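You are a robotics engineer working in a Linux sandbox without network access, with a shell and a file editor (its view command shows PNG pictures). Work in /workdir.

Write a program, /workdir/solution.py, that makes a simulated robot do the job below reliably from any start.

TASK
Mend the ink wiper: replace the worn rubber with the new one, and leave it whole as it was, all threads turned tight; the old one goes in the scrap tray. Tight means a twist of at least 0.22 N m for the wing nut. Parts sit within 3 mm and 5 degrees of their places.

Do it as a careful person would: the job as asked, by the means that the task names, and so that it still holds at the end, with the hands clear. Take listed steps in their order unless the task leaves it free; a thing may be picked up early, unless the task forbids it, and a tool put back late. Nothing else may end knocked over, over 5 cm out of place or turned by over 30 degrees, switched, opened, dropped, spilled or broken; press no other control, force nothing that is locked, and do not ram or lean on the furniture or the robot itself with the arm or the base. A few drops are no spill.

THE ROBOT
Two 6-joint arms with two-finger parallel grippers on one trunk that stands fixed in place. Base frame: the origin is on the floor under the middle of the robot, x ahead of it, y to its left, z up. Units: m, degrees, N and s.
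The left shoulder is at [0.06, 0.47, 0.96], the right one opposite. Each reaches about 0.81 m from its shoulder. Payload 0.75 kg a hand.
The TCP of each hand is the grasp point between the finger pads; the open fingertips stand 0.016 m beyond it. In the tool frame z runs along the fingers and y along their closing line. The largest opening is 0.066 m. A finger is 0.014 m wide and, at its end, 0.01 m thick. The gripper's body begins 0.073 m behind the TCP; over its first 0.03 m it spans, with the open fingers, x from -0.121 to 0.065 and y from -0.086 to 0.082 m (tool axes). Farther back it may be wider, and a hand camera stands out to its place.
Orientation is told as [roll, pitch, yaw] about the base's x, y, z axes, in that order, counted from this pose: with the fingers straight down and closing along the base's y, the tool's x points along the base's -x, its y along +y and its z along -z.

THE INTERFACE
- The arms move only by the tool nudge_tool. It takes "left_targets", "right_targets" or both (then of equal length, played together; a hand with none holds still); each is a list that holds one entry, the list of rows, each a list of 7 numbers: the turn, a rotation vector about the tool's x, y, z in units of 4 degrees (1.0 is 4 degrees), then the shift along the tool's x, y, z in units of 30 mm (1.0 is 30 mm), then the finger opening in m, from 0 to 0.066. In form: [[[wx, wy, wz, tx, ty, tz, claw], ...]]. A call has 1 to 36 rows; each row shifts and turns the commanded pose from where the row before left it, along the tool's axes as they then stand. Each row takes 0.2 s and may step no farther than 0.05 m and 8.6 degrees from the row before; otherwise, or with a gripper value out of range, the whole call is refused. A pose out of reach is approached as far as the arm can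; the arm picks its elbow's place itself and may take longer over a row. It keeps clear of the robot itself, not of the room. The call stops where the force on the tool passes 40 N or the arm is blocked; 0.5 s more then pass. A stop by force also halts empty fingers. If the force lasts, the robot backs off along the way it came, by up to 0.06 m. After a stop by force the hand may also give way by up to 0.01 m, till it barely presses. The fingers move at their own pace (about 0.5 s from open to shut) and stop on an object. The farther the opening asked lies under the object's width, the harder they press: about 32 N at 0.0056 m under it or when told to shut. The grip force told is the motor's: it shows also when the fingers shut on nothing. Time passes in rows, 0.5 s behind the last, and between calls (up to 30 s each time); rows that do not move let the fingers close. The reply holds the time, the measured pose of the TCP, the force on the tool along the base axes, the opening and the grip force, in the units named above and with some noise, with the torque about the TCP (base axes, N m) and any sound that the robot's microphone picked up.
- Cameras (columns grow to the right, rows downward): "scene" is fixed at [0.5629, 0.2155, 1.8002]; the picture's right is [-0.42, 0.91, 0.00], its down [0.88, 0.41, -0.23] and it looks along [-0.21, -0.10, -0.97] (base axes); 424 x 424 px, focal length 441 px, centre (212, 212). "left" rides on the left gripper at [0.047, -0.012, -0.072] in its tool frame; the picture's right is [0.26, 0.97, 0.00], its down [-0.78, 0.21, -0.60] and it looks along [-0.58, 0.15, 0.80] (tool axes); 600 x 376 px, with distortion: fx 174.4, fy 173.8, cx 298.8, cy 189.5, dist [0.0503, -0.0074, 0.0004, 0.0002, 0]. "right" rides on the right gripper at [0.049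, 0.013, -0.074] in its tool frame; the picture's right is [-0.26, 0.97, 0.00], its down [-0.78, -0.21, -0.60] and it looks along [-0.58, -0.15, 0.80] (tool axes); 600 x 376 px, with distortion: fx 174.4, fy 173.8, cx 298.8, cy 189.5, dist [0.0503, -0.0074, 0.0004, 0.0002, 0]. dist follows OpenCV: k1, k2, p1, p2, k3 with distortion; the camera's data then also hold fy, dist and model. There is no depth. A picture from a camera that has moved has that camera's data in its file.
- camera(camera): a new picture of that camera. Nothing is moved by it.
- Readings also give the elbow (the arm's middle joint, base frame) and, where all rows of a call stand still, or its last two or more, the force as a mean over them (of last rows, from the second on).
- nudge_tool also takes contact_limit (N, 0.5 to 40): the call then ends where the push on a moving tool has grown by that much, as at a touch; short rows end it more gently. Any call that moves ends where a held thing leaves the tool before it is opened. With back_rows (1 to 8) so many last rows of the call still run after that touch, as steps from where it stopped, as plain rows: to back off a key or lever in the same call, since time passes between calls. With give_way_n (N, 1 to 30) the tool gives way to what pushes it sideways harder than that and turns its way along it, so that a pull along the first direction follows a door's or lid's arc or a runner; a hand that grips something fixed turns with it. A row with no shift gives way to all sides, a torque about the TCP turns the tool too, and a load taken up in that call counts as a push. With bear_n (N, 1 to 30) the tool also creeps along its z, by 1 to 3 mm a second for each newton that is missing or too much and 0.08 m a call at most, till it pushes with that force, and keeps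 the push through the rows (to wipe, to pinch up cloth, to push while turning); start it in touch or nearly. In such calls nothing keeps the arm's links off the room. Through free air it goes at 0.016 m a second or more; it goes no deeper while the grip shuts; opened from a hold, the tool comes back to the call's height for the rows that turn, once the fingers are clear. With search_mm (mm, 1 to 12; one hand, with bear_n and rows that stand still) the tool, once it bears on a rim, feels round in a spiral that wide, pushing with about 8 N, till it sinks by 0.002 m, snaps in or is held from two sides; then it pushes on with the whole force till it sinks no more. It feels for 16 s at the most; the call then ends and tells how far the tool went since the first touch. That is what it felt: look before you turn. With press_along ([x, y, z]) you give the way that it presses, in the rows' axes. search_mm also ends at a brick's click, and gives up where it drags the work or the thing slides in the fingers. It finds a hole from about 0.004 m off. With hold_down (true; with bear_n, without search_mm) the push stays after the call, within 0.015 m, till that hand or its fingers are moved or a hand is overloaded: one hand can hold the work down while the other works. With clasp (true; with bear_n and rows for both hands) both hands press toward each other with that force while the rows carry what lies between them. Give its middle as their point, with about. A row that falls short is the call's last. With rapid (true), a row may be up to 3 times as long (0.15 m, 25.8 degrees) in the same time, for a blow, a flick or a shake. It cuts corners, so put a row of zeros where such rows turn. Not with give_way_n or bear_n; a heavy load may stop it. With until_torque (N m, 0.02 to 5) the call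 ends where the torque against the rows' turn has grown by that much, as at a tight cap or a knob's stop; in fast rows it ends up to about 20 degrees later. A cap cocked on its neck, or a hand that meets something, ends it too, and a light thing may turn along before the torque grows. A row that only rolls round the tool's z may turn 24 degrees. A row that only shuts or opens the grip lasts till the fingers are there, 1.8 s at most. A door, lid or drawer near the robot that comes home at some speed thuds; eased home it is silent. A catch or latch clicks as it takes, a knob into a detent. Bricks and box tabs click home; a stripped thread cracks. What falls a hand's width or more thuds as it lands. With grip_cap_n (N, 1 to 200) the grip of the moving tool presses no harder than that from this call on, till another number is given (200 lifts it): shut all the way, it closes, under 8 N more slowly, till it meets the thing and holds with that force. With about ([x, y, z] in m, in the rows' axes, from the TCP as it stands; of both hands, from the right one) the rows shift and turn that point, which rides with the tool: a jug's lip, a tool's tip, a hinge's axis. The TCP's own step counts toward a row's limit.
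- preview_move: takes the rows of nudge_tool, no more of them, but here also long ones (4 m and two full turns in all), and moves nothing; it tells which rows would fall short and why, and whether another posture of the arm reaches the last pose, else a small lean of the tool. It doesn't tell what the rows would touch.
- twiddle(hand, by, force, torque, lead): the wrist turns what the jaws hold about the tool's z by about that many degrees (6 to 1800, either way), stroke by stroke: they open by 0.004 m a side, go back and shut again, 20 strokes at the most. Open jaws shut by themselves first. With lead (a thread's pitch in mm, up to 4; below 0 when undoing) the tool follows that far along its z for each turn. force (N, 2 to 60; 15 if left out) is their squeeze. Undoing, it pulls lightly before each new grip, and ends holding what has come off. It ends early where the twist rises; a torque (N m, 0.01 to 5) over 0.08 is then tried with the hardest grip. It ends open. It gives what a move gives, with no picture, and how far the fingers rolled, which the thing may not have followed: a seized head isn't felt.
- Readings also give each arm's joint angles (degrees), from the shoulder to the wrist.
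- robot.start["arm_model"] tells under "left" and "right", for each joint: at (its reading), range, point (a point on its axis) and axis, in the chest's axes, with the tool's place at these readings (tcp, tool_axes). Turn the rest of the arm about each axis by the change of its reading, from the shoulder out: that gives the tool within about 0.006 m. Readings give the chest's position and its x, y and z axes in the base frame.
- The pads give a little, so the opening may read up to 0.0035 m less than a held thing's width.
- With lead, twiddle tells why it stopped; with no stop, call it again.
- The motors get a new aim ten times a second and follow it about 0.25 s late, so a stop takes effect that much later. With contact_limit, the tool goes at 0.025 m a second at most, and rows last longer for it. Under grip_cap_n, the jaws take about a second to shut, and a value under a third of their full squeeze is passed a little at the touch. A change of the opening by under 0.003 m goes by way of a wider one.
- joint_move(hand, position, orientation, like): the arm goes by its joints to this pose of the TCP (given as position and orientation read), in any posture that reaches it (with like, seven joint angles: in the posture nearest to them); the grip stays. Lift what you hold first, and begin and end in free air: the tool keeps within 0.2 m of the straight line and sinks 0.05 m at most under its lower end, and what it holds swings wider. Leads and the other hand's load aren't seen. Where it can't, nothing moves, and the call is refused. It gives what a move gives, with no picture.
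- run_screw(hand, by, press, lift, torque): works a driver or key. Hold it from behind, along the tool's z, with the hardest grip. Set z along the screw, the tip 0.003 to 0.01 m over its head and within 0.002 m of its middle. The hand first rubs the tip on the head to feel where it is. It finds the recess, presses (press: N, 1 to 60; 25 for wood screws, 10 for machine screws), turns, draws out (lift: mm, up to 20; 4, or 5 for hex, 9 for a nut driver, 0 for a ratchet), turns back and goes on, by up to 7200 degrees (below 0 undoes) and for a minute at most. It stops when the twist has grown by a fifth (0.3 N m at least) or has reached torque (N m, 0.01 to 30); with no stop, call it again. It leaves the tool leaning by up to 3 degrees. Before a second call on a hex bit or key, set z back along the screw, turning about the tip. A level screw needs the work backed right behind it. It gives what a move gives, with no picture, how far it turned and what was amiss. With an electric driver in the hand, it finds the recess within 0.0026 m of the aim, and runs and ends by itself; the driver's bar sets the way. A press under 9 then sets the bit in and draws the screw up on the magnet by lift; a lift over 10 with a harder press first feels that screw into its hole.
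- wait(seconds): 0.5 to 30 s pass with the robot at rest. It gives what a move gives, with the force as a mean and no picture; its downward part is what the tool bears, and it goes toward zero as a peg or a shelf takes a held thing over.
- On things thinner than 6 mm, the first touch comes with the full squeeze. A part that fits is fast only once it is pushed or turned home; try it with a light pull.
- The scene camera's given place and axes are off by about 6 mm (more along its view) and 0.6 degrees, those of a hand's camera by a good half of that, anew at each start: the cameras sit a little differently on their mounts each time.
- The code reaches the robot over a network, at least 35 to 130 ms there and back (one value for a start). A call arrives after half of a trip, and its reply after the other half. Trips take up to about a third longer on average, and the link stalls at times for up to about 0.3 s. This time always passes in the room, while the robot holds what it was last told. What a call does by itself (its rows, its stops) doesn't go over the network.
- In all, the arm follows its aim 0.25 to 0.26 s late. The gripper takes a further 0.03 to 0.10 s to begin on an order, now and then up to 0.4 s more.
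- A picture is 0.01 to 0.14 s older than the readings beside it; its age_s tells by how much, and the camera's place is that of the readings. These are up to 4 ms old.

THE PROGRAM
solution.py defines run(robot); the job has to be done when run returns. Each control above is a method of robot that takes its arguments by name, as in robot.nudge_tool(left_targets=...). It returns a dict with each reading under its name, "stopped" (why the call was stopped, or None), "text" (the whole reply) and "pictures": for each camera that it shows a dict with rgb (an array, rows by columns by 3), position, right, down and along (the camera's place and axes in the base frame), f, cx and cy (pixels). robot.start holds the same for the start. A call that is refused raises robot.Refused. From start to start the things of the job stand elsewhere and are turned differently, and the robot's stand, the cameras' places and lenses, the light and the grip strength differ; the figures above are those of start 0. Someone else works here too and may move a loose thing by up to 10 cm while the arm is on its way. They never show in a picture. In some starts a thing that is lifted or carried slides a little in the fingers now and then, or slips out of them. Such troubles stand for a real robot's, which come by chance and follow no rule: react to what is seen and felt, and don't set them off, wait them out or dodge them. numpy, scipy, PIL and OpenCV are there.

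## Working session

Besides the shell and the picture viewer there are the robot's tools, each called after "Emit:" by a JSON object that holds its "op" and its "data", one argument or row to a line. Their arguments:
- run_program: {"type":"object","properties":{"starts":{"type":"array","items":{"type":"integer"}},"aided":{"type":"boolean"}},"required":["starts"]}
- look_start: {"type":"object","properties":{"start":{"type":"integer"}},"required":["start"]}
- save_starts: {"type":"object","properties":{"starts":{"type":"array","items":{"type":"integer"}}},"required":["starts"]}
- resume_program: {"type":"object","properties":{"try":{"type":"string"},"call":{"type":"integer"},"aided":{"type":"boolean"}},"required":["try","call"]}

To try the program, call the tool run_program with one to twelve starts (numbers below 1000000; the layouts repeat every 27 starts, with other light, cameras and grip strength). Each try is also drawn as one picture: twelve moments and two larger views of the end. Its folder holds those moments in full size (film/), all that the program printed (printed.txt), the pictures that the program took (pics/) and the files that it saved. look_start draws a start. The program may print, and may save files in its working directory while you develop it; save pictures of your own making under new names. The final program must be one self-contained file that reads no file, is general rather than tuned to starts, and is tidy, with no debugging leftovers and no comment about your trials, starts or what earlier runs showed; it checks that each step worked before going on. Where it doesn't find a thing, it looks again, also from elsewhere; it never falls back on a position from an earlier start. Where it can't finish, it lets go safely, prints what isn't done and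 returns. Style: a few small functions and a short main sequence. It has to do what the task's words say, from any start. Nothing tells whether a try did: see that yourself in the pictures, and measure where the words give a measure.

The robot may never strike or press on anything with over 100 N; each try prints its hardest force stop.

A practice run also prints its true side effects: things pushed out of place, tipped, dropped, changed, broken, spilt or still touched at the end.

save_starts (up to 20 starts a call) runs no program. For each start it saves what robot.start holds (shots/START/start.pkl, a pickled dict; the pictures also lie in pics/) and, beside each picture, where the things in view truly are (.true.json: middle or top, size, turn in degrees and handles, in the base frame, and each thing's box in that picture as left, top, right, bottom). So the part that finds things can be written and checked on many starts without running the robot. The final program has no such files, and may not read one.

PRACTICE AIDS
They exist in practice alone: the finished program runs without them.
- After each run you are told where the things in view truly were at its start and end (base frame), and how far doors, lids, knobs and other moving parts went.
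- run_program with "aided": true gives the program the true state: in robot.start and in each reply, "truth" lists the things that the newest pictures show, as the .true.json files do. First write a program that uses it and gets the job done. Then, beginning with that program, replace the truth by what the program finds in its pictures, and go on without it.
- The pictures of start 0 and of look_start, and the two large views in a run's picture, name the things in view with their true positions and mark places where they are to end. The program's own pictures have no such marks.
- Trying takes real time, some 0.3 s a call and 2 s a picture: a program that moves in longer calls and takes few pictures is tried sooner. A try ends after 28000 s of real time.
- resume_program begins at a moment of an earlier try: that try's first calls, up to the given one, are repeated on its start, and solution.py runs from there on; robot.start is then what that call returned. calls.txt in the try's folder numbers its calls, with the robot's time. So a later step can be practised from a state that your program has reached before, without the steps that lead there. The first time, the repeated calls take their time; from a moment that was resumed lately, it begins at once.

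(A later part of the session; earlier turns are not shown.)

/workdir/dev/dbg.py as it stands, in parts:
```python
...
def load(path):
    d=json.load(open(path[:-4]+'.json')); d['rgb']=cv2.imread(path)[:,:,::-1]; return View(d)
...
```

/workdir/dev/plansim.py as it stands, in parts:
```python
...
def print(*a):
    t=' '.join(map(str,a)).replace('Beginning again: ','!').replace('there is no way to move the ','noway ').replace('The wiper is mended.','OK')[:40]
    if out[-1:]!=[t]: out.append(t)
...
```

```bash
cd /workdir/dev; cat p6_job.py; cat lg.sh; cat z_log.py
```

```text
# ---------------------------------------------------------------- looking at things and moving them


class Hands:
    """The two arms at the bench."""

    def __init__(self, robot):
        self.robot, self.bench = robot, Bench()
        self.arms = [Arm(robot, side) for side in ('left', 'right')]

    @property
    def holder(self):
        return next((arm for arm in self.arms if arm.held), None)

    def holds(self, part):
        return any(arm.held is part for arm in self.arms)

    def retire(self, *but):
        """Take the empty hands out of the way."""
        for arm in self.arms:
            if not arm.held and (arm.adrift or not (arm in but or arm.stowed)):
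                arm.stow()

    def survey(self, *sought):
        """Look over the bench for these things and for lost ones; for what does not show, look with the hands too."""
        bench = self.bench
        self.retire()
        view = View(self.robot.camera(camera='scene')['pictures']['scene'])
        missing = bench.update(view, [p for p in bench.parts if (p.lost or p in sought) and p.boxes is not NUT])
        for across, arm in product((.15, .38), self.arms):
            if missing and not self.holder:
                self.retire(arm)
                arm.go(arm.rolled(shift(.32, across * np.sign(arm.shoulder[1]), BENCH + .2) @ DOWN, 0), OPEN)
                missing = bench.update(arm.look(), missing)
        for part in missing:
            if part.pose is None:
                raise Trouble(f'the {part.name} was not found')
        bench.chart(view)

    def overlook(self, arm, part, roll=0):
        """Bring a hand to where its camera has a good view of a thing."""
        self.retire(arm)
        pose = arm.rolled(shift(*part.pose[:3, 3]) @ DOWN, roll) @ shift(x=.02)
        arm.travel(arm.toward(pose, BENCH + .11), OPEN)

    def true_up(self, wiper):
        """Find where each hand's camera sits, and make the arms' readings agree with the scene camera at the wiper."""
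        known = wiper.pose
        for arm in self.arms:
            self.overlook(arm, wiper)
            arm.calibrate()
            fit = self.bench.locate(arm.look(), wiper, self.bench.bodies(wiper), UNSURE, [(.06, 16)])
            wiper.lost = fit.share < wiper.fair
            if wiper.lost:
                raise Trouble(f'the {arm.side} hand does not see the wiper')
            arm.anchor(fit.pose, known)
        self.survey(wiper)
        if wiper.pose is not known:
            raise Trouble('the wiper has been moved')

    def others(self, arm, part):
        """What may hide a part from a hand's camera."""
        others = self.bench.bodies(part, arm.held)
        if arm.held and arm.held is not part:
            others.append((HELD_NUT if arm.held.boxes is NUT else self.bench.shape(arm.held), arm.pose @ arm.hold))
        return others

    def accept(self, arm, part, pose):
        """Note where a hand's camera shows a thing; the wiper also tells the arm what is level."""
        if part.seat is None and slant(pose, MAP) < 8:
            pose = arm.level(pose) if part is self.bench.wiper else flat(pose, BENCH)
        part.pose = pose

    def inspect(self, arm, part, leeway=None):
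        """From where a hand is, find exactly a thing that is near where it was, or the wiper if it is on it."""
        view, part = arm.look(), self.bench.wiper if part.mounted else part
        fit = self.bench.locate(view, part, self.others(arm, part), leeway or part.leeway)
        if fit.share < part.fair:
            raise Trouble(f'the {part.name} is not where it was')
        self.accept(arm, part, fit.pose)
        view.pose = arm.pose @ arm.mount
        return view

    def examine(self, part):
        """Go and look for a thing, or the wiper if it is on it; from more sides if it is hard to make out."""
        bench = self.bench
        part = bench.wiper if part.mounted else part
        arm, other = sorted(self.arms, key=lambda a: gap(shift(*a.shoulder), part.pose))
        if not other.stowed and gap(shift(*other.shoulder), part.pose) < .66 and part is not bench.tray:
            arm = other
        views, poses, others = [], [], bench.bodies(part)
        for roll in (0, 85, -85):
            self.overlook(arm, part, roll)
            views.append(arm.look())
            pose, share, _ = bench.locate(views[-1], part, others, part.leeway, (NEAR, FAR, FARTHEST)[:2 + part.lost])
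            poses.append(pose)
            if share > part.plain:
                break
        else:
            shares = [np.median([bench.refit(view, part, pose, others, FAIR).share for view in views]) for pose in poses]
            pose, share = poses[np.argmax(shares)], max(shares)
        part.lost = share < part.fair
        if part.lost:
            raise Trouble(f'the {part.name} was not found')
        self.accept(arm, part, pose)
        if part.seat is not None:
            bench.relate(views[-1], part)
        return arm

    def regard(self, arm, view):
        """See how the held part lies in the fingers."""
        part, guess = arm.held, arm.pose @ arm.hold
        guesses = [guess]
        if part.boxes is not NUT:
            guesses += [arm.pose @ inv(plain_grip(arm).pose), guess @ shift(.008), guess @ shift(-.008)]
        fits = (self.bench.refit(view, part, pose, self.others(arm, part), IN_GRIP) for pose in guesses)
        fit = max(fits, key=lambda f: f.share * f.count)
        if fit.share > .45:
            arm.hold = inv(arm.pose) @ fit.pose
        elif part.boxes is not NUT or arm.width < WINGS - .005:
            raise Trouble(f'the {part.name} does not sit in the fingers as it should')

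    def close_on(self, arm, part, width):
        """Shut the fingers on a part and check by their opening that they have it."""
        hold = inv(arm.pose) @ self.bench.place(part)
        arm.grip(0)
        if not .8 * width - .003 < arm.width < width + .003:
            raise Trouble(f'the fingers did not close on the {part.name}')
        arm.held, arm.hold = part, hold

    def let_go(self, arm):
        """Open the fingers from what they hold, and rise from it."""
        part = arm.held
        part.pose = arm.pose @ arm.hold
        arm.grip(min(arm.width + SLACK + .002, OPEN))
        arm.creep(shift(z=.016) @ arm.pose, .004)
        arm.go(arm.toward(arm.pose, arm.pose[2, 3] + .045), pace=.02)

    def take(self, arm, part, grip):
        """Pick a part up in this grip; give up if it turns out to lie quite otherwise than was planned for."""
        self.retire(arm)
        planned = self.bench.place(part)
        for height in (.06, .022):
            target = self.bench.place(part) @ grip.pose
            arm.travel(arm.toward(target, target[2, 3] + height), min(grip.width + SLACK, OPEN))
            self.inspect(arm, part)
            if not near(planned, self.bench.place(part), .03, 20):
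                return
        target = self.bench.place(part) @ grip.pose
        arm.centre(target)
        for side in (0, .004, -.004):
            if side:
                arm.creep(shift(z=.004) @ arm.pose)
                arm.centre(target @ shift(y=side))
            if not arm.alight(target @ shift(y=side)):
                break
        else:
            raise Trouble(f'the fingers met something over the {part.name}')
        if part.seat is not None and part.boxes is not NUT:
            arm.creep(shift(z=-.003) @ target @ shift(y=side), .002)  # a strip is thin: grip it as deep as may be
        self.close_on(arm, part, grip.width)
        arm.hold = shift(y=side) @ arm.hold
        self.lift(arm, STUD_TOP - part.seat[2, 3] + .006 if part.mounted else .01)

    def lift(self, arm, height):
        """Draw the held part straight up, then look at how it lies in the fingers."""
        part = arm.held
        part.mounted, part.pose = False, self.bench.place(part)
        arm.creep(shift(z=height) @ arm.pose)
        self.regard(arm, arm.look())

    def lay(self, arm, goal):
        """Set the held part down at a pose: on the bench by touch, in the tray from just over its floor."""
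        part, walled = arm.held, gap(goal, self.bench.tray.pose) < .05
        target = goal @ present_grip(arm).pose
        arm.travel(arm.toward(target, target[2, 3] + (.04 if walled else .012)))
        if not (arm.creep(target if walled else shift(z=-.014) @ target) or walled):
            raise Trouble(f'nothing is there to bear the {part.name}')
        over = apply(arm.pose @ arm.hold, footprint(part.boxes))[:, 2].min() - goal[2, 3]
        if over > (.006 if part.boxes is NUT else .012):
            raise Trouble(f'the {part.name} met something on its way down')
        self.let_go(arm)
        part.pose = goal

    def topple(self, arm, part):
        """Make a leaning strip fall flat."""
        start, end = push_over(self.bench, arm, part)
        arm.travel(shift(z=.02) @ start, 0)
        if arm.alight(start, .001):
            raise Trouble(f'the fingers met something behind the {part.name}')
        arm.go(end, pace=.006)
        arm.go(shift(z=.03) @ end)
        part.pose = flat(shift(*(end - start)[:3, 3] / 2) @ part.pose, BENCH)

    def hover(self, arm, goal, leeway=SURE):
        """Bring the held part to a pose over the wiper, look at both from there, and centre it."""
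        wiper = self.bench.wiper
        target = wiper.pose @ goal @ inv(arm.hold)
        if leeway is not SURE:
            arm.travel(arm.toward(target, target[2, 3]))
        elif not near(arm.pose, target, .015, 3):
            arm.go(shift(z=.006) @ target, pace=.012)
        elif arm.creep(arm.aim(wiper.pose @ goal), .004):
            return
        self.regard(arm, self.inspect(arm, wiper, leeway))
        if leeway is SURE:
            arm.centre(arm.aim(wiper.pose @ goal))

    def seat(self, arm):
        """Slip the held strip over the studs and down to its seat; as it hides the wiper, look first from beside it."""
        part, wiper = arm.held, self.bench.wiper
        for _ in range(2):
            self.hover(arm, shift(0, -.045, STUD_TOP + .02), FAIR)
        self.hover(arm, shift(z=STUD_TOP + .008))
        for x, y in np.array([(0, 0), (0, 0), (1, 0), (-1, 0), (0, 1), (0, -1), (2, 0), (-2, 0)]) / 1000:
            self.hover(arm, shift(x, y, STUD_TOP + .003))
            if self.slip_on(arm, wiper.pose @ shift(x, y) @ part.seat):
                return self.let_go(arm)
        raise Trouble(f'the {part.name} does not go over the studs')

    def slip_on(self, arm, seat):
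        """Lower the held strip to its seat, and tell whether it got there; ease it off the handle's shoulder if need be."""
        low = seat[2, 3] + max(.004, .002 - apply(inv(arm.hold), (0, 0, TIP))[2])  # the fingertips may land first
        for forward in (0, .0015, .003):
            if forward:
                arm.creep(arm.aim(flat(seat, height + .003) @ shift(y=-forward)))
            arm.creep(arm.aim(seat @ shift(0, -forward, -.003)), .002)
            height = (arm.pose @ arm.hold)[2, 3]
            if not low < height < BENCH + STUD_TOP - .006:
                break
        return height < low

    def shift_wiper(self, cost):
        """Carry the wiper to where this cost of its pose is low, if it does not lie well enough."""
        wiper = self.bench.wiper
        for _ in range(4):
            if not wiper_leg(self.bench, self.arms, cost):
                return
            self.examine(wiper)
            if leg := wiper_leg(self.bench, self.arms, cost):
                self.take(leg.arm, wiper, leg.grip)
            if self.holds(wiper):
                way = np.array([blend(wiper.pose, leg.goal, k / 8) for k in range(1, 8)])
                if len(self.bench.rests(wiper, way, 0)) == len(way):
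                    leg.arm.go(shift(z=.012) @ leg.goal @ inv(leg.arm.hold), pace=.012)
                self.lay(leg.arm, leg.goal)
#!/bin/bash
# usage: lg.sh run_start from to [width] [exclude-regex]
awk '{$1=$1};1' /workdir/runs/$1/log.txt | sed -E 's/ d\[[^]]*\]//; s/ b\[[^]]*\]//; s/ +/ /g; s/\[ /[/g; s/ \]/]/g; s/\.([] ])/\1/g' | sed -E "s#^(c?[0-9]+) c([0-9]+)#\1 c\2 #" | cut -d" " -f2- | awk -v a=$2 -v b=$3 '{c=substr($1,2)+0} c>=a && c<=b' | grep -vE "${5:-XXXX}" | cut -c1-${4:-150}
# ---- development logging (not part of the final program)
import pickle, functools, time as _time, traceback
np.set_printoptions(suppress=True,linewidth=220,precision=1)
LOG=open('log.txt','w'); DEPTH=[0]; J=[None]; SHOTS=[]; SENDS=[]; CALLS=[0]; TRUTH={}; LAST=[None]; CLOCK=[0]
def six(T): return np.r_[T[:3,3]*1000,np.degrees(rotvec(T))].round(1)
def log(*a): LOG.write(f'{CLOCK[0]:4.0f} c{CALLS[0]:<4d} '+' '*DEPTH[0]+' '.join(map(str,a))+'\n'); LOG.flush()
def nm(x): return x.side if isinstance(x,Arm) else x.name+('' if x.boxes is not NUT else str(int(x.seat[0,3]>0))) if isinstance(x,Part) else f'g{x.cost:.1f}' if isinstance(x,Grip) else str(x) if isinstance(x,(int,float,bool)) else getattr(x,'__name__','')
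def tpose(t):
    dy={'wiper handle':None,'worn rubber':.0115,'new rubber':.0115}.get(t['name'],0)
    return shift(*t['centre'])@turn('z',t['yaw'])@shift(y=dy or 0)
def trs(*names): return ' '.join(f"{t['name'].split()[0]}{(np.array(t['centre'])*1000).round(1)}y{t.get('yaw')}t{t.get('tilt')}" for n in names for t in TRUTH.get(n,[]))
class Spy:
    def __init__(s,r): s.r=r; s.start=SAVED['start'] if RESUME else r.start; s.Refused=r.Refused
    def __getattr__(s,k):
        f=getattr(s.r,k)
        def g(**kw):
            CALLS[0]+=1; rep=f(**kw); LAST[0]=rep; CLOCK[0]=rep.get('t',CLOCK[0])
            if rep.get('truth'):
                for n in {t['name'] for t in rep['truth']}: TRUTH[n]=[t for t in rep['truth'] if t['name']==n]
            if rep.get('stopped'): log('STOP',rep['stopped'][:110])
            for l in rep.get('text','').split('\n'):
                if 'sound' in l or 'heard' in l: log('SOUND',l[:100])
            return rep
        return g
def traced(cls,name,after=None,before=True):
    f=getattr(cls,name)
    @functools.wraps(f)
    def g(self,*a,**k):
        if before: log(name,*[nm(x) for x in a]); DEPTH[0]+=1
        try: r=f(self,*a,**k)
        except Trouble as e:
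            if not getattr(e,'told',0): log('TROUBLE',e); e.told=1
            raise
        finally: DEPTH[0]-=before
        if after: log(name,'->',after(self,r,*a))
        return r
    setattr(cls,name,g)
for n in 'survey take topple lay seat examine unscrew start_nut run_down tighten approach poise free_hands'.split(): traced(Job,n)
_persist=Job.persist
def persist(self,step,part,cost=None):
    J[0]=self; STEP[0]+=1
    if RESUME and STEP[0]==1:
        for p,q in zip(self.bench.parts,SAVED['first']): p.pose=q
    if STEP[0]==2: FIRST.extend(p.pose for p in self.bench.parts)
    if RESUME and STEP[0]<SAVED['step']: return
    if RESUME and STEP[0]==SAVED['step']:
        for p,d in zip(self.bench.parts,SAVED['parts']): p.__dict__.update(d)
        for a,d in zip(self.arms,SAVED['arms']): a.__dict__.update(d)
        self.bench.edge=SAVED['edge']; CALLS[0]=SAVED['call']
    pickle.dump(dict(step=STEP[0],call=CALLS[0],edge=self.bench.edge,first=FIRST,start={k:v for k,v in self.robot.start.items() if k!='truth'},parts=[{k:getattr(p,k) for k in('pose','seat','mounted','lost')} for p in self.bench.parts],arms=[{k:getattr(a,k) for k in('skew','offset','bias','mount','adrift','command','opening','q','read','width')} for a in self.arms]),open(f'state{CALLS[0]}.pkl','wb'))
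    log('=====',step.__name__,nm(part)); return _persist(self,step,part,cost)
Job.persist=persist
STEP=[0]; FIRST=[]; SAVED=pickle.load(open(RESUME,'rb')) if RESUME else None
def plain(x): return [plain(y) for y in x] if isinstance(x,(list,tuple)) else {k:plain(v) for k,v in x.items()} if isinstance(x,dict) else x
FIT=[None]
_fe,_fn=fit_edges,fit_nut
def fit_edges(*a,**k): f=_fe(*a,**k); FIT.append(f); return f
def fit_nut(*a,**k): f=_fn(*a,**k); FIT.append(f); return f
def best():
    fs=[f for f in FIT if f]; FIT.clear()
    if not fs: return ''
    f=max(fs,key=lambda f:f.share*f.count); return f's{f.share:.2f} n{f.count:.0f} k{len(fs)}'
_locate=Bench.locate
def locate(self,view,part,others,*a):
    FIT.clear(); SHOTS[-1]['fits'].append(('locate',part.name,self.shape(part),part.pose,others,view.pose))
    f=_locate(self,view,part,others,*a); p=f.pose; k=len(FIT); FIT.clear()
    SHOTS[-1]['found'].append((self.shape(part),p,view.pose)); log('locate',nm(part),six(inv(part.pose)@p),f's{f.share:.2f} n{f.count:.0f} k{k}',*([six(p)[[0,1,2,5]],trs(part.name)] if part is not self.wiper else [])); return f
Bench.locate=locate
_regard=Job.regard
def regard(self,arm,view):
    FIT.clear(); h=arm.hold; SHOTS[-1]['fits'].append(('regard',arm.held.name,self.bench.shape(arm.held),arm.pose@h,self.others(arm,arm.held),view.pose))
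    try: _regard(self,arm,view)
    finally:
        SHOTS[-1]['found'].append((self.bench.shape(arm.held),arm.pose@arm.hold,view.pose))
        log('regard',six(inv(h)@arm.hold),best(),'rel',six(inv(self.bench.wiper.pose)@arm.pose@arm.hold),'true',rel(arm.held))
Job.regard=regard
def rel(part):
    if 'wiper handle' not in TRUTH or part.name not in TRUTH: return ''
    w=TRUTH['wiper handle'][0]; W=shift(*w['centre'][:2],BENCH)@turn('z',w['yaw'])@shift(y=-.02375)
    return ' '.join(f"{six(inv(W)@tpose(t))[[0,1,2,5]]}t{t['tilt']}" for t in TRUTH[part.name])
traced(Job,'size_up',lambda s,r,arm,nut,*d: f'{six(nut.seat)[[2,5]]} fit z {(FIT[-1].pose[2,3]-BENCH)*1000:.1f} s{FIT[-1].share:.2f} true {rel(nut)}',False)
traced(Job,'wind',lambda s,r,arm,nut,*a: f'{r} roll {arm.roll:.0f} z {nut.seat[2,3]*1000:.1f} w{arm.width*1000:.1f} T{arm.reply[arm.side+"_torque"][2]} F{arm.reply[arm.side+"_wrist_force"]}',False)
traced(Job,'close_on',lambda s,r,arm,*a: f'w{arm.width*1000:.1f}',False) if 0 else None
traced(Job,'comes_off',lambda s,r,arm,nut: f'{r} {six(inv(s.bench.wiper.pose)@nut.pose)} true {rel(nut)}',False)
traced(Bench,'relate',lambda s,r,v,p: f'{p.mounted} {six(inv(s.wiper.pose)@p.pose)} true {rel(p)}',False)
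traced(Job,'perch',lambda s,r,arm,stud: f'{r} hold {six(inv(arm.hold))}',False)
traced(Job,'let_go',lambda s,r,arm: '',False)
_let=Job.let_go
def let_go(self,arm):
    log('release lead',round(arm.roll-np.degrees(arm.command[5]),2),'T',arm.reply[arm.side+'_torque'][2],'F',arm.reply[arm.side+'_wrist_force'],'w',arm.width); _let.__wrapped__(self,arm)
Job.let_go=let_go
_close=Job.close_on
def close_on(self,arm,part,width):
    try: _close(self,arm,part,width)
    finally:
        if not (part.boxes is NUT and part.mounted and width>.01 and arm.held): log('closed',f'w{arm.width*1000:.1f}',six(inv(self.bench.place(part))@arm.pose)[:3])
Job.close_on=close_on
_creep=Arm.creep
def creep(self,target,pace=.003):
    z=self.pose[2,3]; r=_creep(self,target,pace); log('creep',f'{(z-BENCH)*1000:.1f}>{(self.pose[2,3]-BENCH)*1000:.1f} of {(target[2,3]-BENCH)*1000:.1f}','TOUCH' if r else '',(self.miss(target)*(1000,1000,57)).round(1),f'tilt{np.degrees(np.arccos(min(1,self.pose[:3,2]@target[:3,2]))):.1f} b{np.degrees(self.bias[1:3]).round(2).tolist()}'); return r
Arm.creep=creep
_look=Arm.look
def look(self):
    v=_look(self); SHOTS.append(dict(call=CALLS[0],side=self.side,tool=self.pose,mount=self.mount,width=self.width,fits=[],found=[],truth=LAST[0].get('truth'))); return v
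Arm.look=look
_fm=find_mount
def find_mount(shots,told):
    m,s=_fm(shots,told); log('mount',six(inv(told)@m),round(s,2)); return m,s
traced(Job,'true_up',lambda s,r,w: ' '.join(f'{six(frame(a.skew,a.offset))}' for a in s.arms)+f' board {six(s.bench.board.pose)[[0,1,5]]} {trs("spares board")} edge {s.bench.edge:.3f}',False)
_wl=wiper_leg
def wiper_leg(bench,arms,cost):
    r=_wl(bench,arms,cost)
    if r: log('wiper_leg',nm(r.arm),nm(r.grip),six(inv(bench.wiper.pose)@r.goal))
    return r
_nl=next_leg
def next_leg(bench,arms,part,park=False,*a):
    if a: log('tight spots')
    r=_nl(bench,arms,part,park,*a); log('leg',nm(r.arm),nm(r.grip),six(r.goal)[[0,1,2,5]],r.last); return r
_upd=Bench.update
def update(self,view,parts):
    old=[p.pose for p in parts]; m=_upd(self,view,parts)
    for p,o in zip(parts,old):
        if p.pose is not o: log('update',nm(p),six(p.pose)[[0,1,2,5]],trs(p.name))
    if m: log('missing',*map(nm,m))
    return m
Bench.update=update
_send=Arm.send
def send(self,commands,opening=None,**o):
    r=_send(self,commands,opening,**o); import sys
    SENDS.append(dict(call=CALLS[0],t=CLOCK[0],by=sys._getframe(1).f_code.co_name,side=self.side,command=self.command,q=self.q,J=self.forward(self.q)[1],F=self.reply[self.side+'_wrist_force'],T=self.reply[self.side+'_torque'],load=self.load,sag=self.sag(self.q),bias=self.bias.copy(),z=self.pose[2,3],held=self.held.name if self.held else ''))
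    if DETAIL and self.pose[2,3]<BENCH+.065 and J[0]:
        import sys; w=TRUTH['wiper handle'][0]
        log('  .',sys._getframe(1).f_code.co_name,((self.pose[:3,3]-(0,0,BENCH))*1000).round(1),'lean',(self.pose[:2,2]*57.3).round(1),f'r{self.roll:.0f} w{self.width*1000:.0f} lead',np.degrees(self.command-self.q).round(2).tolist(),'F',self.reply[self.side+'_wrist_force'],'W',(np.array(w['centre'])*1000).round(1),w['yaw'],w['tilt'])
    return r
Arm.send=send
_run=run
def run(robot):
    t=_time.time()
    try: _run(Spy(robot))
    except KeyboardInterrupt: pass
    except Exception: log(traceback.format_exc()[-900:]); print('crashed')
    log('END real',round(_time.time()-t)); pickle.dump(plain(SHOTS),open('shots.pkl','wb')); pickle.dump(SENDS,open('sends.pkl','wb'))
```

```bash
cd /workdir/dev; cat ../runs/033_start130/printed.txt; ./lg.sh 033_start130 0 9999 170 | grep -E "=====|perch|start_nut|comes_off|leg |TROUBLE|closed|relate" | tail -70
```

```text
Beginning again: the wing nut does not get to its place
The wiper is mended.
c1328  relate -> False [315.8 -36.4 0 -0 -0 -144.8] true [-54.8 0.1 35 8]t0 [318.2 -18.9 9 -144]t0
c1328  leg right g0.0 [351.4 -40.2 781.1 71.5] True
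c1354  closed w32.5 [-0.1 -1.3 21.8]
c1359  leg right g0.0 [351.4 -40.2 781.1 71.5] True
c1359  start_nut right
c1382  perch -> True hold [-0.7 0.9 20.9 -124.8 -128.6 1.8]
c1393  comes_off -> True [54 0.8 46 -0 -0.1 60.8] true [-54.8 0.1 35 7]t0 [53.4 1.1 58 65]t7
c1396  leg right g0.0 [364.4 -300 750 135] False
c1412  relate -> False [317.4 -38.1 0 -0 -0 -143.8] true [-54.8 0.1 35 7]t0 [318.9 -21.1 9 -144]t0
c1412  leg right g0.0 [351.8 -38.2 781.1 70.8] True
c1440  closed w32.1 [-0.4 -1.6 22.6]
c1444  leg right g0.0 [351.8 -38.2 781.1 70.8] True
c1444  start_nut right
c1463  perch -> True hold [-0.6 -0.1 20.2 -125.1 -127.6 1.8]
c1473  comes_off -> True [55.1 -1.2 45.6 -0.1 -0.1 60.4] true [-55.7 1.3 35 7]t0 [54.1 -1 58 64]t6
c1476  leg right g0.0 [364.4 -300 750 0] False
c1493  relate -> False [319.6 -33.6 0 0 0 80.1] true [-55.7 1.3 35 7]t0 [319.6 -16.1 9 80]t0
c1493  leg right g0.0 [353.1 -36.6 781.1 -19.8] True
c1517  closed w32.3 [1.1 1.3 21.3]
c1522  leg right g0.0 [353.1 -36.6 781.1 -19.8] True
c1522  start_nut right
c1552  perch -> True hold [1 -0.9 21.2 -131.5 122.4 -1.8]
c1563  comes_off -> True [54.4 0.5 46.4 0.2 0.1 -120.6] true [-55.6 1.4 35 7]t0 [61.5 6.2 56 -113]t10
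c1566  leg right g0.0 [364.4 -300 750 0] False
c1582  relate -> False [315.2 -36.2 0 0 0 84.4] true [-55.6 1.4 35 7]t0 [320.3 -8.9 9 85]t0
c1582  leg right g0.0 [351.8 -37.6 781.1 158.6] True
c1610  closed w32.3 [1.5 0.9 21.9]
c1614  leg right g0.0 [351.8 -37.6 781.1 158.6] True
c1614  start_nut right
c1633  perch -> True hold [0.2 0 20.2 131.2 121.4 0.1]
c1644  comes_off -> True [53.9 1.8 47.4 0.5 -0 71.3] true [-55.7 0.4 35 7]t0 [53.1 3.1 59 65]t7
c1647  leg right g0.0 [364.4 -300 750 135] False
c1664  relate -> False [326.6 -19.1 0 -0 -0 -151.5] true [-55.7 0.4 35 7]t0 [326.9 -3.6 9 -152]t0
c1664  leg right g0.0 [349.6 -33.1 781.1 79.1] True
c1693  closed w32.6 [-0 -1.7 22.1]
c1697  leg right g0.0 [349.6 -33.1 781.1 79.1] True
c1697  start_nut right
c1730  perch -> True hold [-0.5 0.6 22.1 126.3 128.2 -0.9]
c1740  comes_off -> True [53.9 1.2 46.5 0.5 0.1 63.8] true [-54.2 0.4 35 8]t0 [53.3 2 59 68]t6
c1743  leg right g0.0 [364.4 -300 750 0] False
c1759  relate -> False [324.9 -20.4 0 0 0 84.4] true [-54.2 0.4 35 8]t0 [326.1 -0.8 9 84]t0
c1759  leg right g0.0 [349 -33.5 781.1 -18.7] True
c1787  closed w32.5 [2.1 1.3 21.2]
c1792  leg right g0.0 [349 -33.5 781.1 -18.7] True
c1792  start_nut right
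c1811  perch -> True hold [0.7 0.9 22.6 -131.3 122 -0.3]
c1823  comes_off -> True [54.4 0.9 45.7 -0 0.3 -118] true [-54.2 0.4 35 8]t0 [54.2 0.9 58 -113]t6
c1825  leg right g0.0 [364.4 -300 750 0] False
c1848  relate -> False [323.7 -18.4 0 0 0 84.4] true [-54.2 0.4 35 8]t0 [325.1 -0.7 9 84]t0
c1848  leg right g0.0 [347.6 -33.2 781.1 159.7] True
c1867  closed w32.5 [0.1 -0.4 21.6]
c1872  leg right g0.0 [347.6 -33.2 781.1 159.7] True
c1872  start_nut right
c1893  perch -> True hold [0.4 -1 21.7 132.5 121.7 1.1]
c1903  comes_off -> True [54.9 -0.2 46.4 -0.2 -0.1 73] true [-54.8 0.5 35 7]t0 [54.6 1.9 58 69]t7
c1907  leg right g0.0 [469.4 -90 750 45] False
c1925  relate -> False [133.8 110.8 0 0 0 122.6] true [-54.8 0.5 35 7]t0 [125.3 124.3 9 124]t0
c1925  leg right g0.0 [347.9 -31.6 781.1 -10.1] True
c1952  closed w32.6 [0.2 -0.6 22.7]
c1958  leg right g0.0 [347.9 -31.6 781.1 -10.1] True
c1958  start_nut right
c1981  perch -> True hold [0.2 0.3 21.4 -125.9 128.3 -0.1]
c1994  comes_off -> False [55.3 -0.9 38.7 0.1 -0.4 -114] true [-55.8 0.6 35 7]t0 [54.5 -0.1 41 -110]t0
c2223  closed w3.0 [-0.3 0.1 24.1]
c2238  ===== throw_out worn rubber
c2245  relate -> False [249.9 94.3 3.3 1.8 0.7 59] true [250.3 103.1 8 58]t0
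c2245  ===== examine wiper
c2248  wiper_leg left g0.4 [0.2 90.6 0 0 0 8]
c2250  wiper_leg left g0.4 [-3.3 90.5 0 0 0 16]
c2268  closed w25.2 [-9.2 -0 36]
```

```bash
cd /workdir/dev; ./lg.sh 033_start130 1412 1476 190; echo ...; ./lg.sh 033_start130 1952 1996 190
```

```text
c1412  locate wing nut1 [1.2 5.8 0 0 0 1.1] s0.82 n232 k1 [359.5 -303.3 750 136.1] wing[341 63 785]y-75.0t0 wing[372 -310 759]y134.0t0
c1412  relate -> False [317.4 -38.1 0 -0 -0 -143.8] true [-54.8 0.1 35 7]t0 [318.9 -21.1 9 -144]t0
c1412  leg right g0.0 [351.8 -38.2 781.1 70.8] True
c1412  take right wing nut1 g0.0
c1414  locate wing nut1 [-0.2 -2 0 0 0 0] s0.86 n355 k1 [361 -302 750 136.1] wing[341 63 785]y-75.0t0 wing[372 -310 759]y134.0t0
c1416  locate wing nut1 [-0.1 -2.3 0 0 0 0] s0.87 n578 k1 [362.8 -300.4 750 136.1] wing[341 63 785]y-75.0t0 wing[372 -310 759]y134.0t0
c1427  creep 44.3>22.2 of 22.0 [1 0.5 0.2] tilt0.9
c1440  closed w32.1 [-0.4 -1.6 22.6]
c1443  creep 22.6>32.9 of 32.6 [0.7 -0.2 -0] tilt0.1
c1444  regard [0.1 -1.3 -0 0 -0 -2.3] s0.88 n823 k1 rel [313.7 -32.7 10.5 0 0.4 -146.5] true [-54.8 0.1 35 7]t0 [317.9 -20.9 21 -144]t2
c1444  leg right g0.0 [351.8 -38.2 781.1 70.8] True
c1444  start_nut right
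c1447  locate wiper [-0.2 0.9 -0.4 0 -0.4 -1.3] s0.85 n321 k2
c1447  regard [0.2 0.1 -0 0 -0 -0] s0.89 n833 k1 rel [56.2 -0.2 67 0.1 0.2 10.3] true [-54.8 0.1 35 7]t0 [54.2 -0 79 14]t7
c1449  locate wiper [-0.1 -0.3 0.3 0 0.1 0.3] s0.85 n308 k2
c1449  regard [0.1 -0.2 -0 -0 -0 -0.6] s0.90 n835 k1 rel [54.4 1.3 49.4 0.3 0.1 8.4] true [-54.8 0.1 35 7]t0 [52.5 2.2 61 13]t7
c1456  creep 74.3>59.8 of 59.4 [-1.9 -0.8 0.2] tilt0.4
c1457  locate wiper [0.2 0 0.4 -0 0.1 -0] s0.87 n331 k2
c1457  regard [-0.1 -0 -0 -0 0 0] s0.89 n828 k1 rel [54.1 2.1 37.1 0.1 -0.7 9.4] true [-54.8 0.1 35 7]t0 [52.5 2.2 49 14]t8
c1462  creep 58.4>53.2 of 48.4 TOUCH [-0.8 -0.4 0.2] tilt0.4
c1463  locate wiper [-1 1.5 -0.2 0 0 0.6] s0.83 n305 k2
c1463  regard [0.2 1 -0 0 0 1.7] s0.82 n799 k1 rel [55.6 0 33.2 -0.2 -1.3 10.5] true [-54.8 0.1 35 7]t0 [54.2 -0 43 14]t7
c1463  perch -> True hold [-0.6 -0.1 20.2 -125.1 -127.6 1.8]
c1465  wind -> False roll -160 z 31.1 w32.1 T0.02 F[1.1, -0.3, 5.4]
c1469  creep 52.9>61.1 of 59.9 [-0.4 0.1 0.1] tilt0.2
c1470  locate wiper [0.6 -1.2 -0.3 -0.5 0.8 -0.8] s0.71 n228 k2
c1472  creep 61.1>67.5 of 67.9 [1 0.1 0.1] tilt0.1
c1473  locate wiper [0.2 -1 -0.4 -0.5 0.7 -0.9] s0.63 n208 k2
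c1473  comes_off -> True [55.1 -1.2 45.6 -0.1 -0.1 60.4] true [-55.7 1.3 35 7]t0 [54.1 -1 58 64]t6
c1476  creep 67.5>74.9 of 75.5 [-0.4 -0.7 0] tilt0.3
c1476  leg right g0.0 [364.4 -300 750 0] False
c1476  lay right
...
c1952  closed w32.6 [0.2 -0.6 22.7]
c1957  creep 22.7>33.1 of 32.7 [0.4 -0.5 -0] tilt0.1
c1958  regard [0.1 -0.2 -0 0 0 -1.7] s0.78 n730 k1 rel [131.8 112.7 10.9 0 0.2 120.5] true [-54.8 0.5 35 7]t0 [125.2 123.3 21 125]t2
c1958  leg right g0.0 [347.9 -31.6 781.1 -10.1] True
c1958  start_nut right
c1961  locate wiper [2 -2.4 -1.5 -0.1 0.2 -2.1] s0.83 n312 k2
c1961  regard [-0.4 -0.2 -0 0 -0 -0.6] s0.86 n809 k1 rel [51.5 7 69.5 -0.1 0.4 -163.5] true [-54.8 0.5 35 7]t0 [51 7.2 78 -161]t3
c1963  locate wiper [0.3 -0.4 1 0.1 -0.1 0.2] s0.86 n312 k2
c1963  regard [-0 0.1 -0 0 -0 -1.1] s0.87 n818 k1 rel [53.8 2.4 53.8 -0.5 0.4 -166.3] true [-54.8 0.5 35 7]t0 [53.7 3 63 -162]t3
c1969  locate wiper [-0.4 -0.6 -0.2 0 0 0.2] s0.85 n300 k2
c1969  regard [0 -0 -0 0 -0 0] s0.87 n815 k1 rel [55.6 1 46.1 -0.4 0.4 -165.2] true [-54.8 0.5 35 7]t0 [55.5 0.8 55 -161]t3
c1980  creep 66.4>54.4 of 48.2 TOUCH [-1.3 -0.2 0.1] tilt0.7
c1981  locate wiper [-0.8 0.4 0 -0 -0 0.6] s0.84 n311 k2
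c1981  regard [0.3 -0.1 -0 -0 0 4.6] s0.83 n791 k1 rel [55.2 0.6 33 -0.8 1.5 -161] true [-54.8 -0.5 35 7]t0 [55.5 -0.2 41 -161]t0
c1981  perch -> True hold [0.2 0.3 21.4 -125.9 128.3 -0.1]
c1983  wind -> False roll -159 z 31.1 w32.6 T0.03 F[2.8, 3.6, 4.8]
c1990  creep 51.9>59.6 of 58.9 [0.7 0.5 -0] tilt0.3
c1991  locate wiper [2.2 -2.8 5 -1.7 -2.3 -0.2] s0.73 n194 k2
c1994  creep 59.6>52.2 of 51.9 [0.2 1 0.2] tilt0.3
c1994  comes_off -> False [55.3 -0.9 38.7 0.1 -0.4 -114] true [-55.8 0.6 35 7]t0 [54.5 -0.1 41 -110]t0
c1994  release lead 0.09 T 0.0 F [-0.7, -0.6, 5.1] w 0.0326
```

```bash
cd /workdir/dev; for r in ../runs/03[23]_*; do n=$(grep -c "start_nut" $r/log.txt); echo -n "$(basename $r):$n  "; done; echo; cat p2c_nut.py
```

```text
032_start107:3  032_start32:2  032_start34:0  032_start38:0  032_start39:0  032_start40:3  032_start46:2  032_start49:10  032_start86:0  032_start88:2  032_start96:2  032_start99:3  033_start109:3  033_start112:2  033_start115:3  033_start118:2  033_start121:2  033_start122:2  033_start124:2  033_start125:2  033_start127:2  033_start128:3  033_start130:12  033_start131:2  
# ---------------------------------------------------------------- a wing nut, by its outline
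# Its origin is under the hub, and its x runs along the wings.

WING = np.array([(r, y, z) for r, z in ((4, 4.5), (7, 8), (11, 20), (16, 18.7), (16, 12), (13.6, 7.7))
                 for y in (-1.5, 1.5)]) / 1000
NUT_HULLS = [np.vstack([RING * .0073 + (0, 0, z) for z in (.0016, .0092)]), WING, WING * (-1, 1, 1)]
NUT_HOLE = RING * .0024 + (0, 0, .008)


def grid(shape):
    return np.mgrid[:shape[0], :shape[1]][::-1].reshape(2, -1).T


def brass(view, pose, reach, others):
    """Around a place: the corner pixel, and +1 where brass shows, -1 where not, 0 where that cannot be told."""
    around = view.pixels(apply(pose, np.vstack([RING * (reach + .024) + (0, 0, z) for z in (-.004, .028)])))
    low = np.clip(around.min(0), 0, np.subtract(view.clear.shape[::-1], 8)).astype(int)
    high = np.clip(around.max(0), low + 8, view.clear.shape[::-1]).astype(int)
    window = np.s_[low[1]:high[1], low[0]:high[0]]
    r, g, b = np.moveaxis(view.rgb[window], -1, 0)
    yellow = np.log((np.minimum(r, g) + 100) / (b + 100))
    behind = cast(others, view.pose[:3, 3], view.rays(grid(r.shape) + low))[1].reshape(*r.shape, 3)
    wood, orange = (cv2.dilate(1. * (behind[..., 0] > k * behind[..., 2]), np.ones((5, 5))) > 0 for k in (1.5, 4))
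    plain, votes = (view.clear[window] > 0) & ~orange, np.zeros(r.shape, np.float32)
    peak = np.sort(yellow * plain, None)[-int(min(nut_area(view, pose), r.size) / 2)]
    for region, usual in ((plain & ~wood, 0), (plain & wood, .2)):
        ground = np.percentile(yellow[region], 40) if region.sum() > 200 else usual
        strength = (yellow[region] - ground) / np.clip(peak - ground, .16, .45)
        votes[region] = np.clip((strength - .5) / .3, np.where(g[region] > 245, -.3, -1), 1)
    size = int(.011 * view.focal[0] / gap(view.pose, pose)) * 2 + 1  # a patch that this disc fits into is no nut
    disc = cv2.getStructuringElement(cv2.MORPH_ELLIPSE, (size, size))
    votes[cv2.dilate(cv2.erode(np.uint8(votes > 0), disc, borderValue=0), disc, iterations=2) > 0] = -.3
    return low, votes


def nut_outline(view, pose, low, shape, zoom=1):
    image = np.zeros(shape, np.uint8)
    for hull, ink in (*((h, 1) for h in NUT_HULLS), (NUT_HOLE, 0)):
        corners = ((view.pixels(apply(pose, hull)) - low + .5) * zoom - .5) * 16
        cv2.fillConvexPoly(image, cv2.convexHull(corners.round().astype(np.int32)), ink, shift=4)
    return image


def nut_area(view, pose):
    return max(nut_outline(view, pose, view.pixels(pose[:3, 3]) - 60, (484, 484), 4).sum() / 16, 2)


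def halo(outline):
    """A band around an outline."""
    inner, outer = (cv2.dilate(outline, np.ones((size, size))) for size in (3, 13))
    return np.float32(outer - inner)


def fit_nut(view, guess, reach, swing, others, free=(0, 1, 5)):
    """Slide and turn a nut on its plane, then trim the free parts of its pose; share tells how well it matches.

    A nut that is sought afar must lie on a surface that shows, and brass-like colour around it counts against it.
    """
    (low, votes), eye, afar = brass(view, guess, reach, others), view.pose[:3, 3], reach > .01
    spots = np.vstack([view.on_plane(grid(votes.shape) + low, guess), np.zeros(3)])
    spots = spots[np.hypot(*spots[:, :2].T) <= reach]
    if afar:
        ways = apply(guess, spots) - eye
        spots = spots[np.abs(cast([(TABLE, shift(z=BENCH)), *others], eye, unit(ways))[0] - np.linalg.norm(ways, axis=1)) < .005]
    if not len(spots):
        return Fit(guess, 0, 0)
    pixels, (top, start) = view.pixels(apply(guess, spots)) - low, (-np.inf, guess)
    for degrees in np.arange(-swing, swing + 1, 10):
        outline = nut_outline(view, guess @ turn('z', degrees), view.pixels(guess[:3, 3]) - 60, (121, 121))
        score = cv2.filter2D(votes, -1, np.float32(outline), borderType=cv2.BORDER_CONSTANT)
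        score = sample(score - afar * cv2.filter2D(np.maximum(votes, 0), -1, halo(outline)), pixels)
        if score.max() > top:
            top, start = score.max(), guess @ shift(*spots[score.argmax()]) @ turn('z', degrees)
    fine = cv2.resize(votes, None, fx=4, fy=4)

    def overlap(v):
        return (fine * nut_outline(view, start @ twist(v), low, fine.shape, 4)).sum() / 16

    x, steps = np.zeros(6), np.diag([.001] * 3 + [.08] * 3)[list(free)]
    top = overlap(x)
    for size in (2, 2, 1, 1, 1, .5, .5, .25, .25, .12, .12):
        for step in np.vstack([steps, -steps]) * size:
            if (value := overlap(x + step)) > top:
                top, x = value, x + step
    top -= afar * (np.maximum(votes, 0) * halo(nut_outline(view, start @ twist(x), low, votes.shape))).sum()
    return Fit(start @ twist(x), top / nut_area(view, start @ twist(x)), top)
```

```bash
cd /workdir/dev; ./lg.sh 033_start125 1215 1345 175 "creep" | cut -c1-170
```

```text
c1219  wind -> False roll -151 z 30.8 w32.6 T0.0 F[3.0, 4.4, 10.5]
c1226  wind -> False roll -151 z 30.3 w32.3 T0.02 F[2.8, 3.0, 8.0]
c1230  locate wiper [1.8 -0.7 -0.1 -0.1 -0 -0.2] s0.96 n209 k2
c1230  size_up -> [30.3 55.7] fit z 29.9 s0.78 true [-53.9 0.4 35 6]t0 [55.2 0.2 38 56]t0
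c1234  wind -> False roll -151 z 29.8 w32.6 T-0.01 F[-0.3, -0.3, 6.2]
c1243  wind -> False roll -150 z 29.3 w32.7 T0.01 F[0.6, 1.1, 17.5]
c1247  locate wiper [2.3 -0.6 0 -0.1 -0 -0.2] s0.97 n175 k2
c1247  size_up -> [29.3 58.4] fit z 29.0 s0.76 true [-55.3 -0.1 35 6]t0 [54.8 -0.7 37 58]t0
c1259  wind -> False roll -148 z 28.8 w32.4 T-0.03 F[4.9, 7.6, 10.2]
c1267  wind -> False roll -148 z 28.3 w32.4 T0.06 F[-2.9, -2.2, 16.2]
c1271  locate wiper [2.8 -2 -0.1 -0.1 -0 -0.7] s0.89 n188 k2
c1271  size_up -> [28.3 58] fit z 27.6 s0.68 true [-55.4 0.2 35 6]t0 [55.2 0.3 36 59]t0
c1277  STOP stopped in row 7 (right hand): the torque grew by the amount asked; the commanded pose is now the measured one
c1277  wind -> True roll -50 z 28.1 w32.2 T-0.04 F[-1.6, -2.9, -0.9]
c1289  STOP stopped in row 3 (right hand): the torque grew by the amount asked; the commanded pose is now the measured one
c1289  wind -> True roll 129 z 28.0 w3.1 T-0.02 F[1.7, 0.9, 1.5]
c1295  tighten wing nut1
c1295  approach wing nut1 -1 90
c1295  examine wing nut1
c1300  locate wiper [10.8 -13.5 1.1 -1.1 0.1 24.6] s0.92 n340 k2
c1302  locate wiper [0.6 0.9 -1.1 0.6 0.3 0.1] s0.97 n328 k2
c1302  size_up -> [26 42.4] fit z 27.5 s0.72 true [-54.8 -0.1 35 6]t0 [55 0.1 36 41]t0
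c1302  poise right wing nut1 -1 90
c1304  locate wiper [-1 -0 0.7 0 -0.4 -0.4] s0.73 n235 k2
c1304  size_up -> [26 41.2] fit z 26.5 s0.73 true [-54.8 -0.1 35 6]t0 [55 0.1 36 41]t0
c1322  closed w3.1 [1.2 0.6 25.2]
```

```bash
cd /workdir/dev; cat > an80.py <<'E'
import pickle,sys,numpy as np
np.set_printoptions(suppress=True,precision=1,linewidth=200)
S=pickle.load(open(f'/workdir/runs/{sys.argv[1]}/sends.pkl','rb'))
for s in S:
    if int(sys.argv[2])<=s['call']<=int(sys.argv[3]): print(s['call'],s['by'],round((s['z']-.75)*1000,1),np.degrees(s['q']),np.degrees(s['command']-s['q']).round(1),s['F'],s['T'],s['held'])
E
python an80.py 033_start125 1270 1292; grep -c . /dev/null; grep -h "wind -> True" ../runs/03[0-3]_*/log.txt | awk '{print $7,$9,$10,$11}' | awk '$2>27.2' | wc -l;  grep -h "wind -> True" ../runs/03[0-3]_*/log.txt | wc -l; grep -h "wind -> " ../runs/03[0-3]_*/log.txt | grep -vE " w3[0-9]\." | wc -l
```

```text
1270 spin 48.4 [53.7 48.8 64.1 -1.6 66.1 31.9] [ 0.  -1.4  0.   0.  -0.   0.5] [-2.2, -4.0, -0.1] [0.18, -0.06, -0.07] 
1272 steer 48.9 [53.8 48.7 64.2 -1.7 65.9 31.1] [ 0.2 -2.2 -0.3  0.2 -0.1 -0.1] [0.5, 0.9, -1.3] [-0.13, 0.08, 0.04] 
1273 steer 50.0 [53.9 48.7 64.  -1.7 66.1 30.9] [ 0.3 -2.3 -0.2  0.1  0.  -0.1] [1.4, 2.3, -3.7] [0.07, -0.13, 0.02] 
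1274 press 50.2 [53.8 48.7 63.9 -1.7 66.  31.1] [ 0.1 -1.4  0.   0.   0.1 -0.1] [3.3, 6.3, -0.7] [-0.15, 0.08, 0.05] 
1275 grip 50.5 [53.7 48.7 63.8 -1.6 66.5 30.9] [ 0.1 -1.5  0.1 -0.1 -0.4  0. ] [-1.8, -1.1, 0.3] [-0.14, -0.01, 0.04] 
1276 press 50.1 [53.6 48.7 63.9 -1.3 66.3 31. ] [ 0.1  0.1  0.8  0.1  0.2 -0.1] [2.0, 3.1, 11.9] [-0.11, -0.1, 0.08] wing nut
1277 spin 48.7 [ 53.8  48.8  63.9  -1.1  66.6 -50.2] [0. 0. 0. 0. 0. 0.] [-1.6, -2.9, -0.9] [-0.08, -0.09, -0.04] wing nut
1278 press 48.8 [ 53.8  48.9  63.9  -1.1  66.7 -49.9] [ 0.  -1.5  0.1 -0.  -0.  -0.3] [-0.1, 0.9, -6.0] [0.03, -0.19, -0.02] 
1279 grip 52.4 [ 53.7  48.6  63.7  -1.1  66.6 -49.7] [ 0.1 -1.2  0.2  0.   0.1 -0.5] [4.1, 4.2, -2.5] [-0.05, -0.03, 0.0] 
1280 spin 52.9 [ 53.7  48.4  63.8  -1.1  66.5 130.2] [ 0.1 -1.   0.1 -0.   0.2 -0.5] [1.8, 2.7, -3.5] [0.15, -0.17, 0.04] 
1281 steer 53.0 [ 53.7  48.4  63.9  -1.1  66.2 131. ] [ 0.2 -0.3  0.4 -0.  -0.2 -0.4] [0.5, 0.3, -0.8] [-0.12, 0.14, -0.01] 
1282 steer 53.1 [ 53.7  48.4  63.9  -1.3  65.8 130.7] [ 0.2 -0.1  0.4  0.2  0.1 -0.6] [2.3, 3.4, 1.3] [-0.13, 0.16, -0.02] 
1283 steer 52.1 [ 53.7  48.4  64.1  -1.2  65.8 130.7] [ 0.2  0.2  0.3  0.1  0.5 -0.8] [1.8, 2.5, 0.5] [-0.01, -0.04, 0.05] 
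1284 steer 50.9 [ 53.8  48.4  64.3  -1.2  65.9 130.7] [ 0.2  0.4  0.3  0.1  0.3 -0.7] [0.5, 0.6, -0.1] [0.0, -0.02, 0.06] 
1285 steer 50.7 [ 53.7  48.4  64.3  -1.2  65.6 130.7] [ 0.2  0.5  0.3 -0.  -0.2 -0.6] [-0.3, -1.0, 1.9] [-0.12, 0.11, -0.03] 
1286 press 50.8 [ 53.7  48.5  64.3  -1.2  65.7 131.1] [-0.  -0.6  0.1 -0.  -0.  -0.4] [1.9, 4.0, -2.0] [-0.11, 0.15, -0.02] 
1287 grip 50.9 [ 53.7  48.4  64.3  -1.2  65.6 131. ] [ 0.  -0.5  0.   0.1  0.1 -0.4] [1.4, 1.4, 0.0] [-0.16, 0.07, -0.02] 
1288 press 50.8 [ 53.7  48.4  64.4  -1.1  65.5 131.3] [ 0.1  1.   0.9  0.1  0.2 -0.2] [2.5, 2.1, 7.0] [-0.02, -0.05, -0.07] wing nut
1289 spin 49.6 [ 53.9  48.4  64.7  -0.9  65.5 128.8] [0. 0. 0. 0. 0. 0.] [1.7, 0.9, 1.5] [-0.04, 0.18, -0.02] wing nut
1290 press 50.6 [ 53.9  48.4  64.4  -1.1  66.  129.2] [-0.  -0.6  0.3  0.2 -0.5 -0.4] [0.7, 1.2, 0.0] [-0.25, 0.01, 0.0] 
1291 grip 52.1 [ 53.8  48.4  64.2  -1.1  65.9 129.6] [ 0.1 -0.6  0.5  0.1 -0.4 -0.7] [-1.5, -0.7, -1.0] [0.02, -0.08, -0.01] 
1292 steer 58.6 [ 53.8  47.8  64.   -1.1  66.5 129.7] [ 0.1 -1.  -0.   0.2  0.  -0.4] [5.5, 7.9, -2.4] [-0.18, 0.1, 0.01] 
0
7
73
1
```

```bash
cd /workdir/dev; cat ../runs/033_start109/printed.txt; n=$(grep -n "===== examine" ../runs/033_start109/log.txt | head -1 | awk '{print $3}' | tr -d c); grep "===== examine" ../runs/033_start109/log.txt; ./lg.sh 033_start109 0 9999 160 | awk '/===== examine/{f=1} f' | head -60
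```

```text
Beginning again: the clamp bar is not where it was
Beginning again: the wiper does not sit in the fingers as it should
Beginning again: the left arm was stopped: stopped in row 1 (left hand): the held thing left the tool; the commanded pose is now the measured one
The wiper is mended.
1736 c1386 ===== examine wiper
c1386  ===== examine wiper
c1386  survey
c1389  wiper_leg left g0.0 [36.8 35.3 0 0 0 0]
c1389  examine wiper
c1391  locate wiper [-0.4 2.6 0.2 0.1 0.1 -1] s0.93 n386 k2
c1391  wiper_leg left g0.4 [41.7 27.6 0 0 0 0]
c1391  take left wiper g0.4
c1393  locate wiper [-0.5 -1.7 1.3 0.3 -0.1 -0.4] s0.88 n183 k2
c1395  locate wiper [-0.3 -0.6 0.4 0 0 -0.2] s0.93 n175 k2
c1404  creep 59.3>34.7 of 35.9 [0.6 -1 0] tilt0.3
c1409  closed w25.3 [-10 0.2 34.8]
c1415  creep 34.8>56.2 of 44.8 [-1.7 3.5 -0.2] tilt1.0
c1416  regard [0 0 0 0 0 0] s0.09 n23 k4 rel [3.6 -2 21.5 -0.4 -0.8 0.2] true
c1416  TROUBLE the wiper does not sit in the fingers as it should
c1416  free_hands
c1417  STOP stopped in row 1 (left hand): the held thing left the tool; the commanded pose is now the measured one
c1417  TROUBLE the left arm was stopped: stopped in row 1 (left hand): the held thing left the tool; the commanded pose is now the measured one
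c1417  free_hands
c1421  creep 59.1>84.7 of 83.1 [-0.2 1.5 0.3] tilt0.8
c1424  survey
c1428  wiper_leg left g0.0 [35.8 36.3 0 0 0 0]
c1428  examine wiper
c1430  locate wiper [-1.9 0.1 0.3 -0.3 -0.1 1.8] s0.88 n324 k2
c1430  wiper_leg left g0.4 [45.4 40.5 0 0 0 0]
c1430  take left wiper g0.4
c1434  locate wiper [-0 -1.9 -0.6 0.2 0.3 -1.5] s0.78 n160 k2
c1436  locate wiper [-0.8 -0.5 0 0 0 -0.1] s0.71 n142 k2
c1444  creep 52.5>29.0 of 28.9 [0 0.2 0.3] tilt0.3
c1446  closed w29.4 [-9.8 46 29]
c1451  creep 29.0>40.2 of 39.0 [0.3 0.6 -0] tilt0.1
c1452  regard [-3.5 -0.6 0.3 0 -0.9 -0.4] s0.70 n79 k4 rel [-3.4 -0.9 11.5 0.1 -0.9 -0.4] true
c1453  lay left
c1462  creep 45.8>29.0 of 14.9 TOUCH [-1.1 1 0.1] tilt0.8
c1462  release lead -0.24 T -0.09 F [-3.9, 6.1, 7.1] w 0.0294
c1470  creep 28.9>46.3 of 44.9 [-0.3 2.2 -0.1] tilt0.4
c1471  examine wiper
c1473  locate wiper [5.5 1.9 -2.2 -0.2 0.1 1] s0.94 n359 k2
c1473  free_hands
c1477  free_hands
c1483  END real 2850
```

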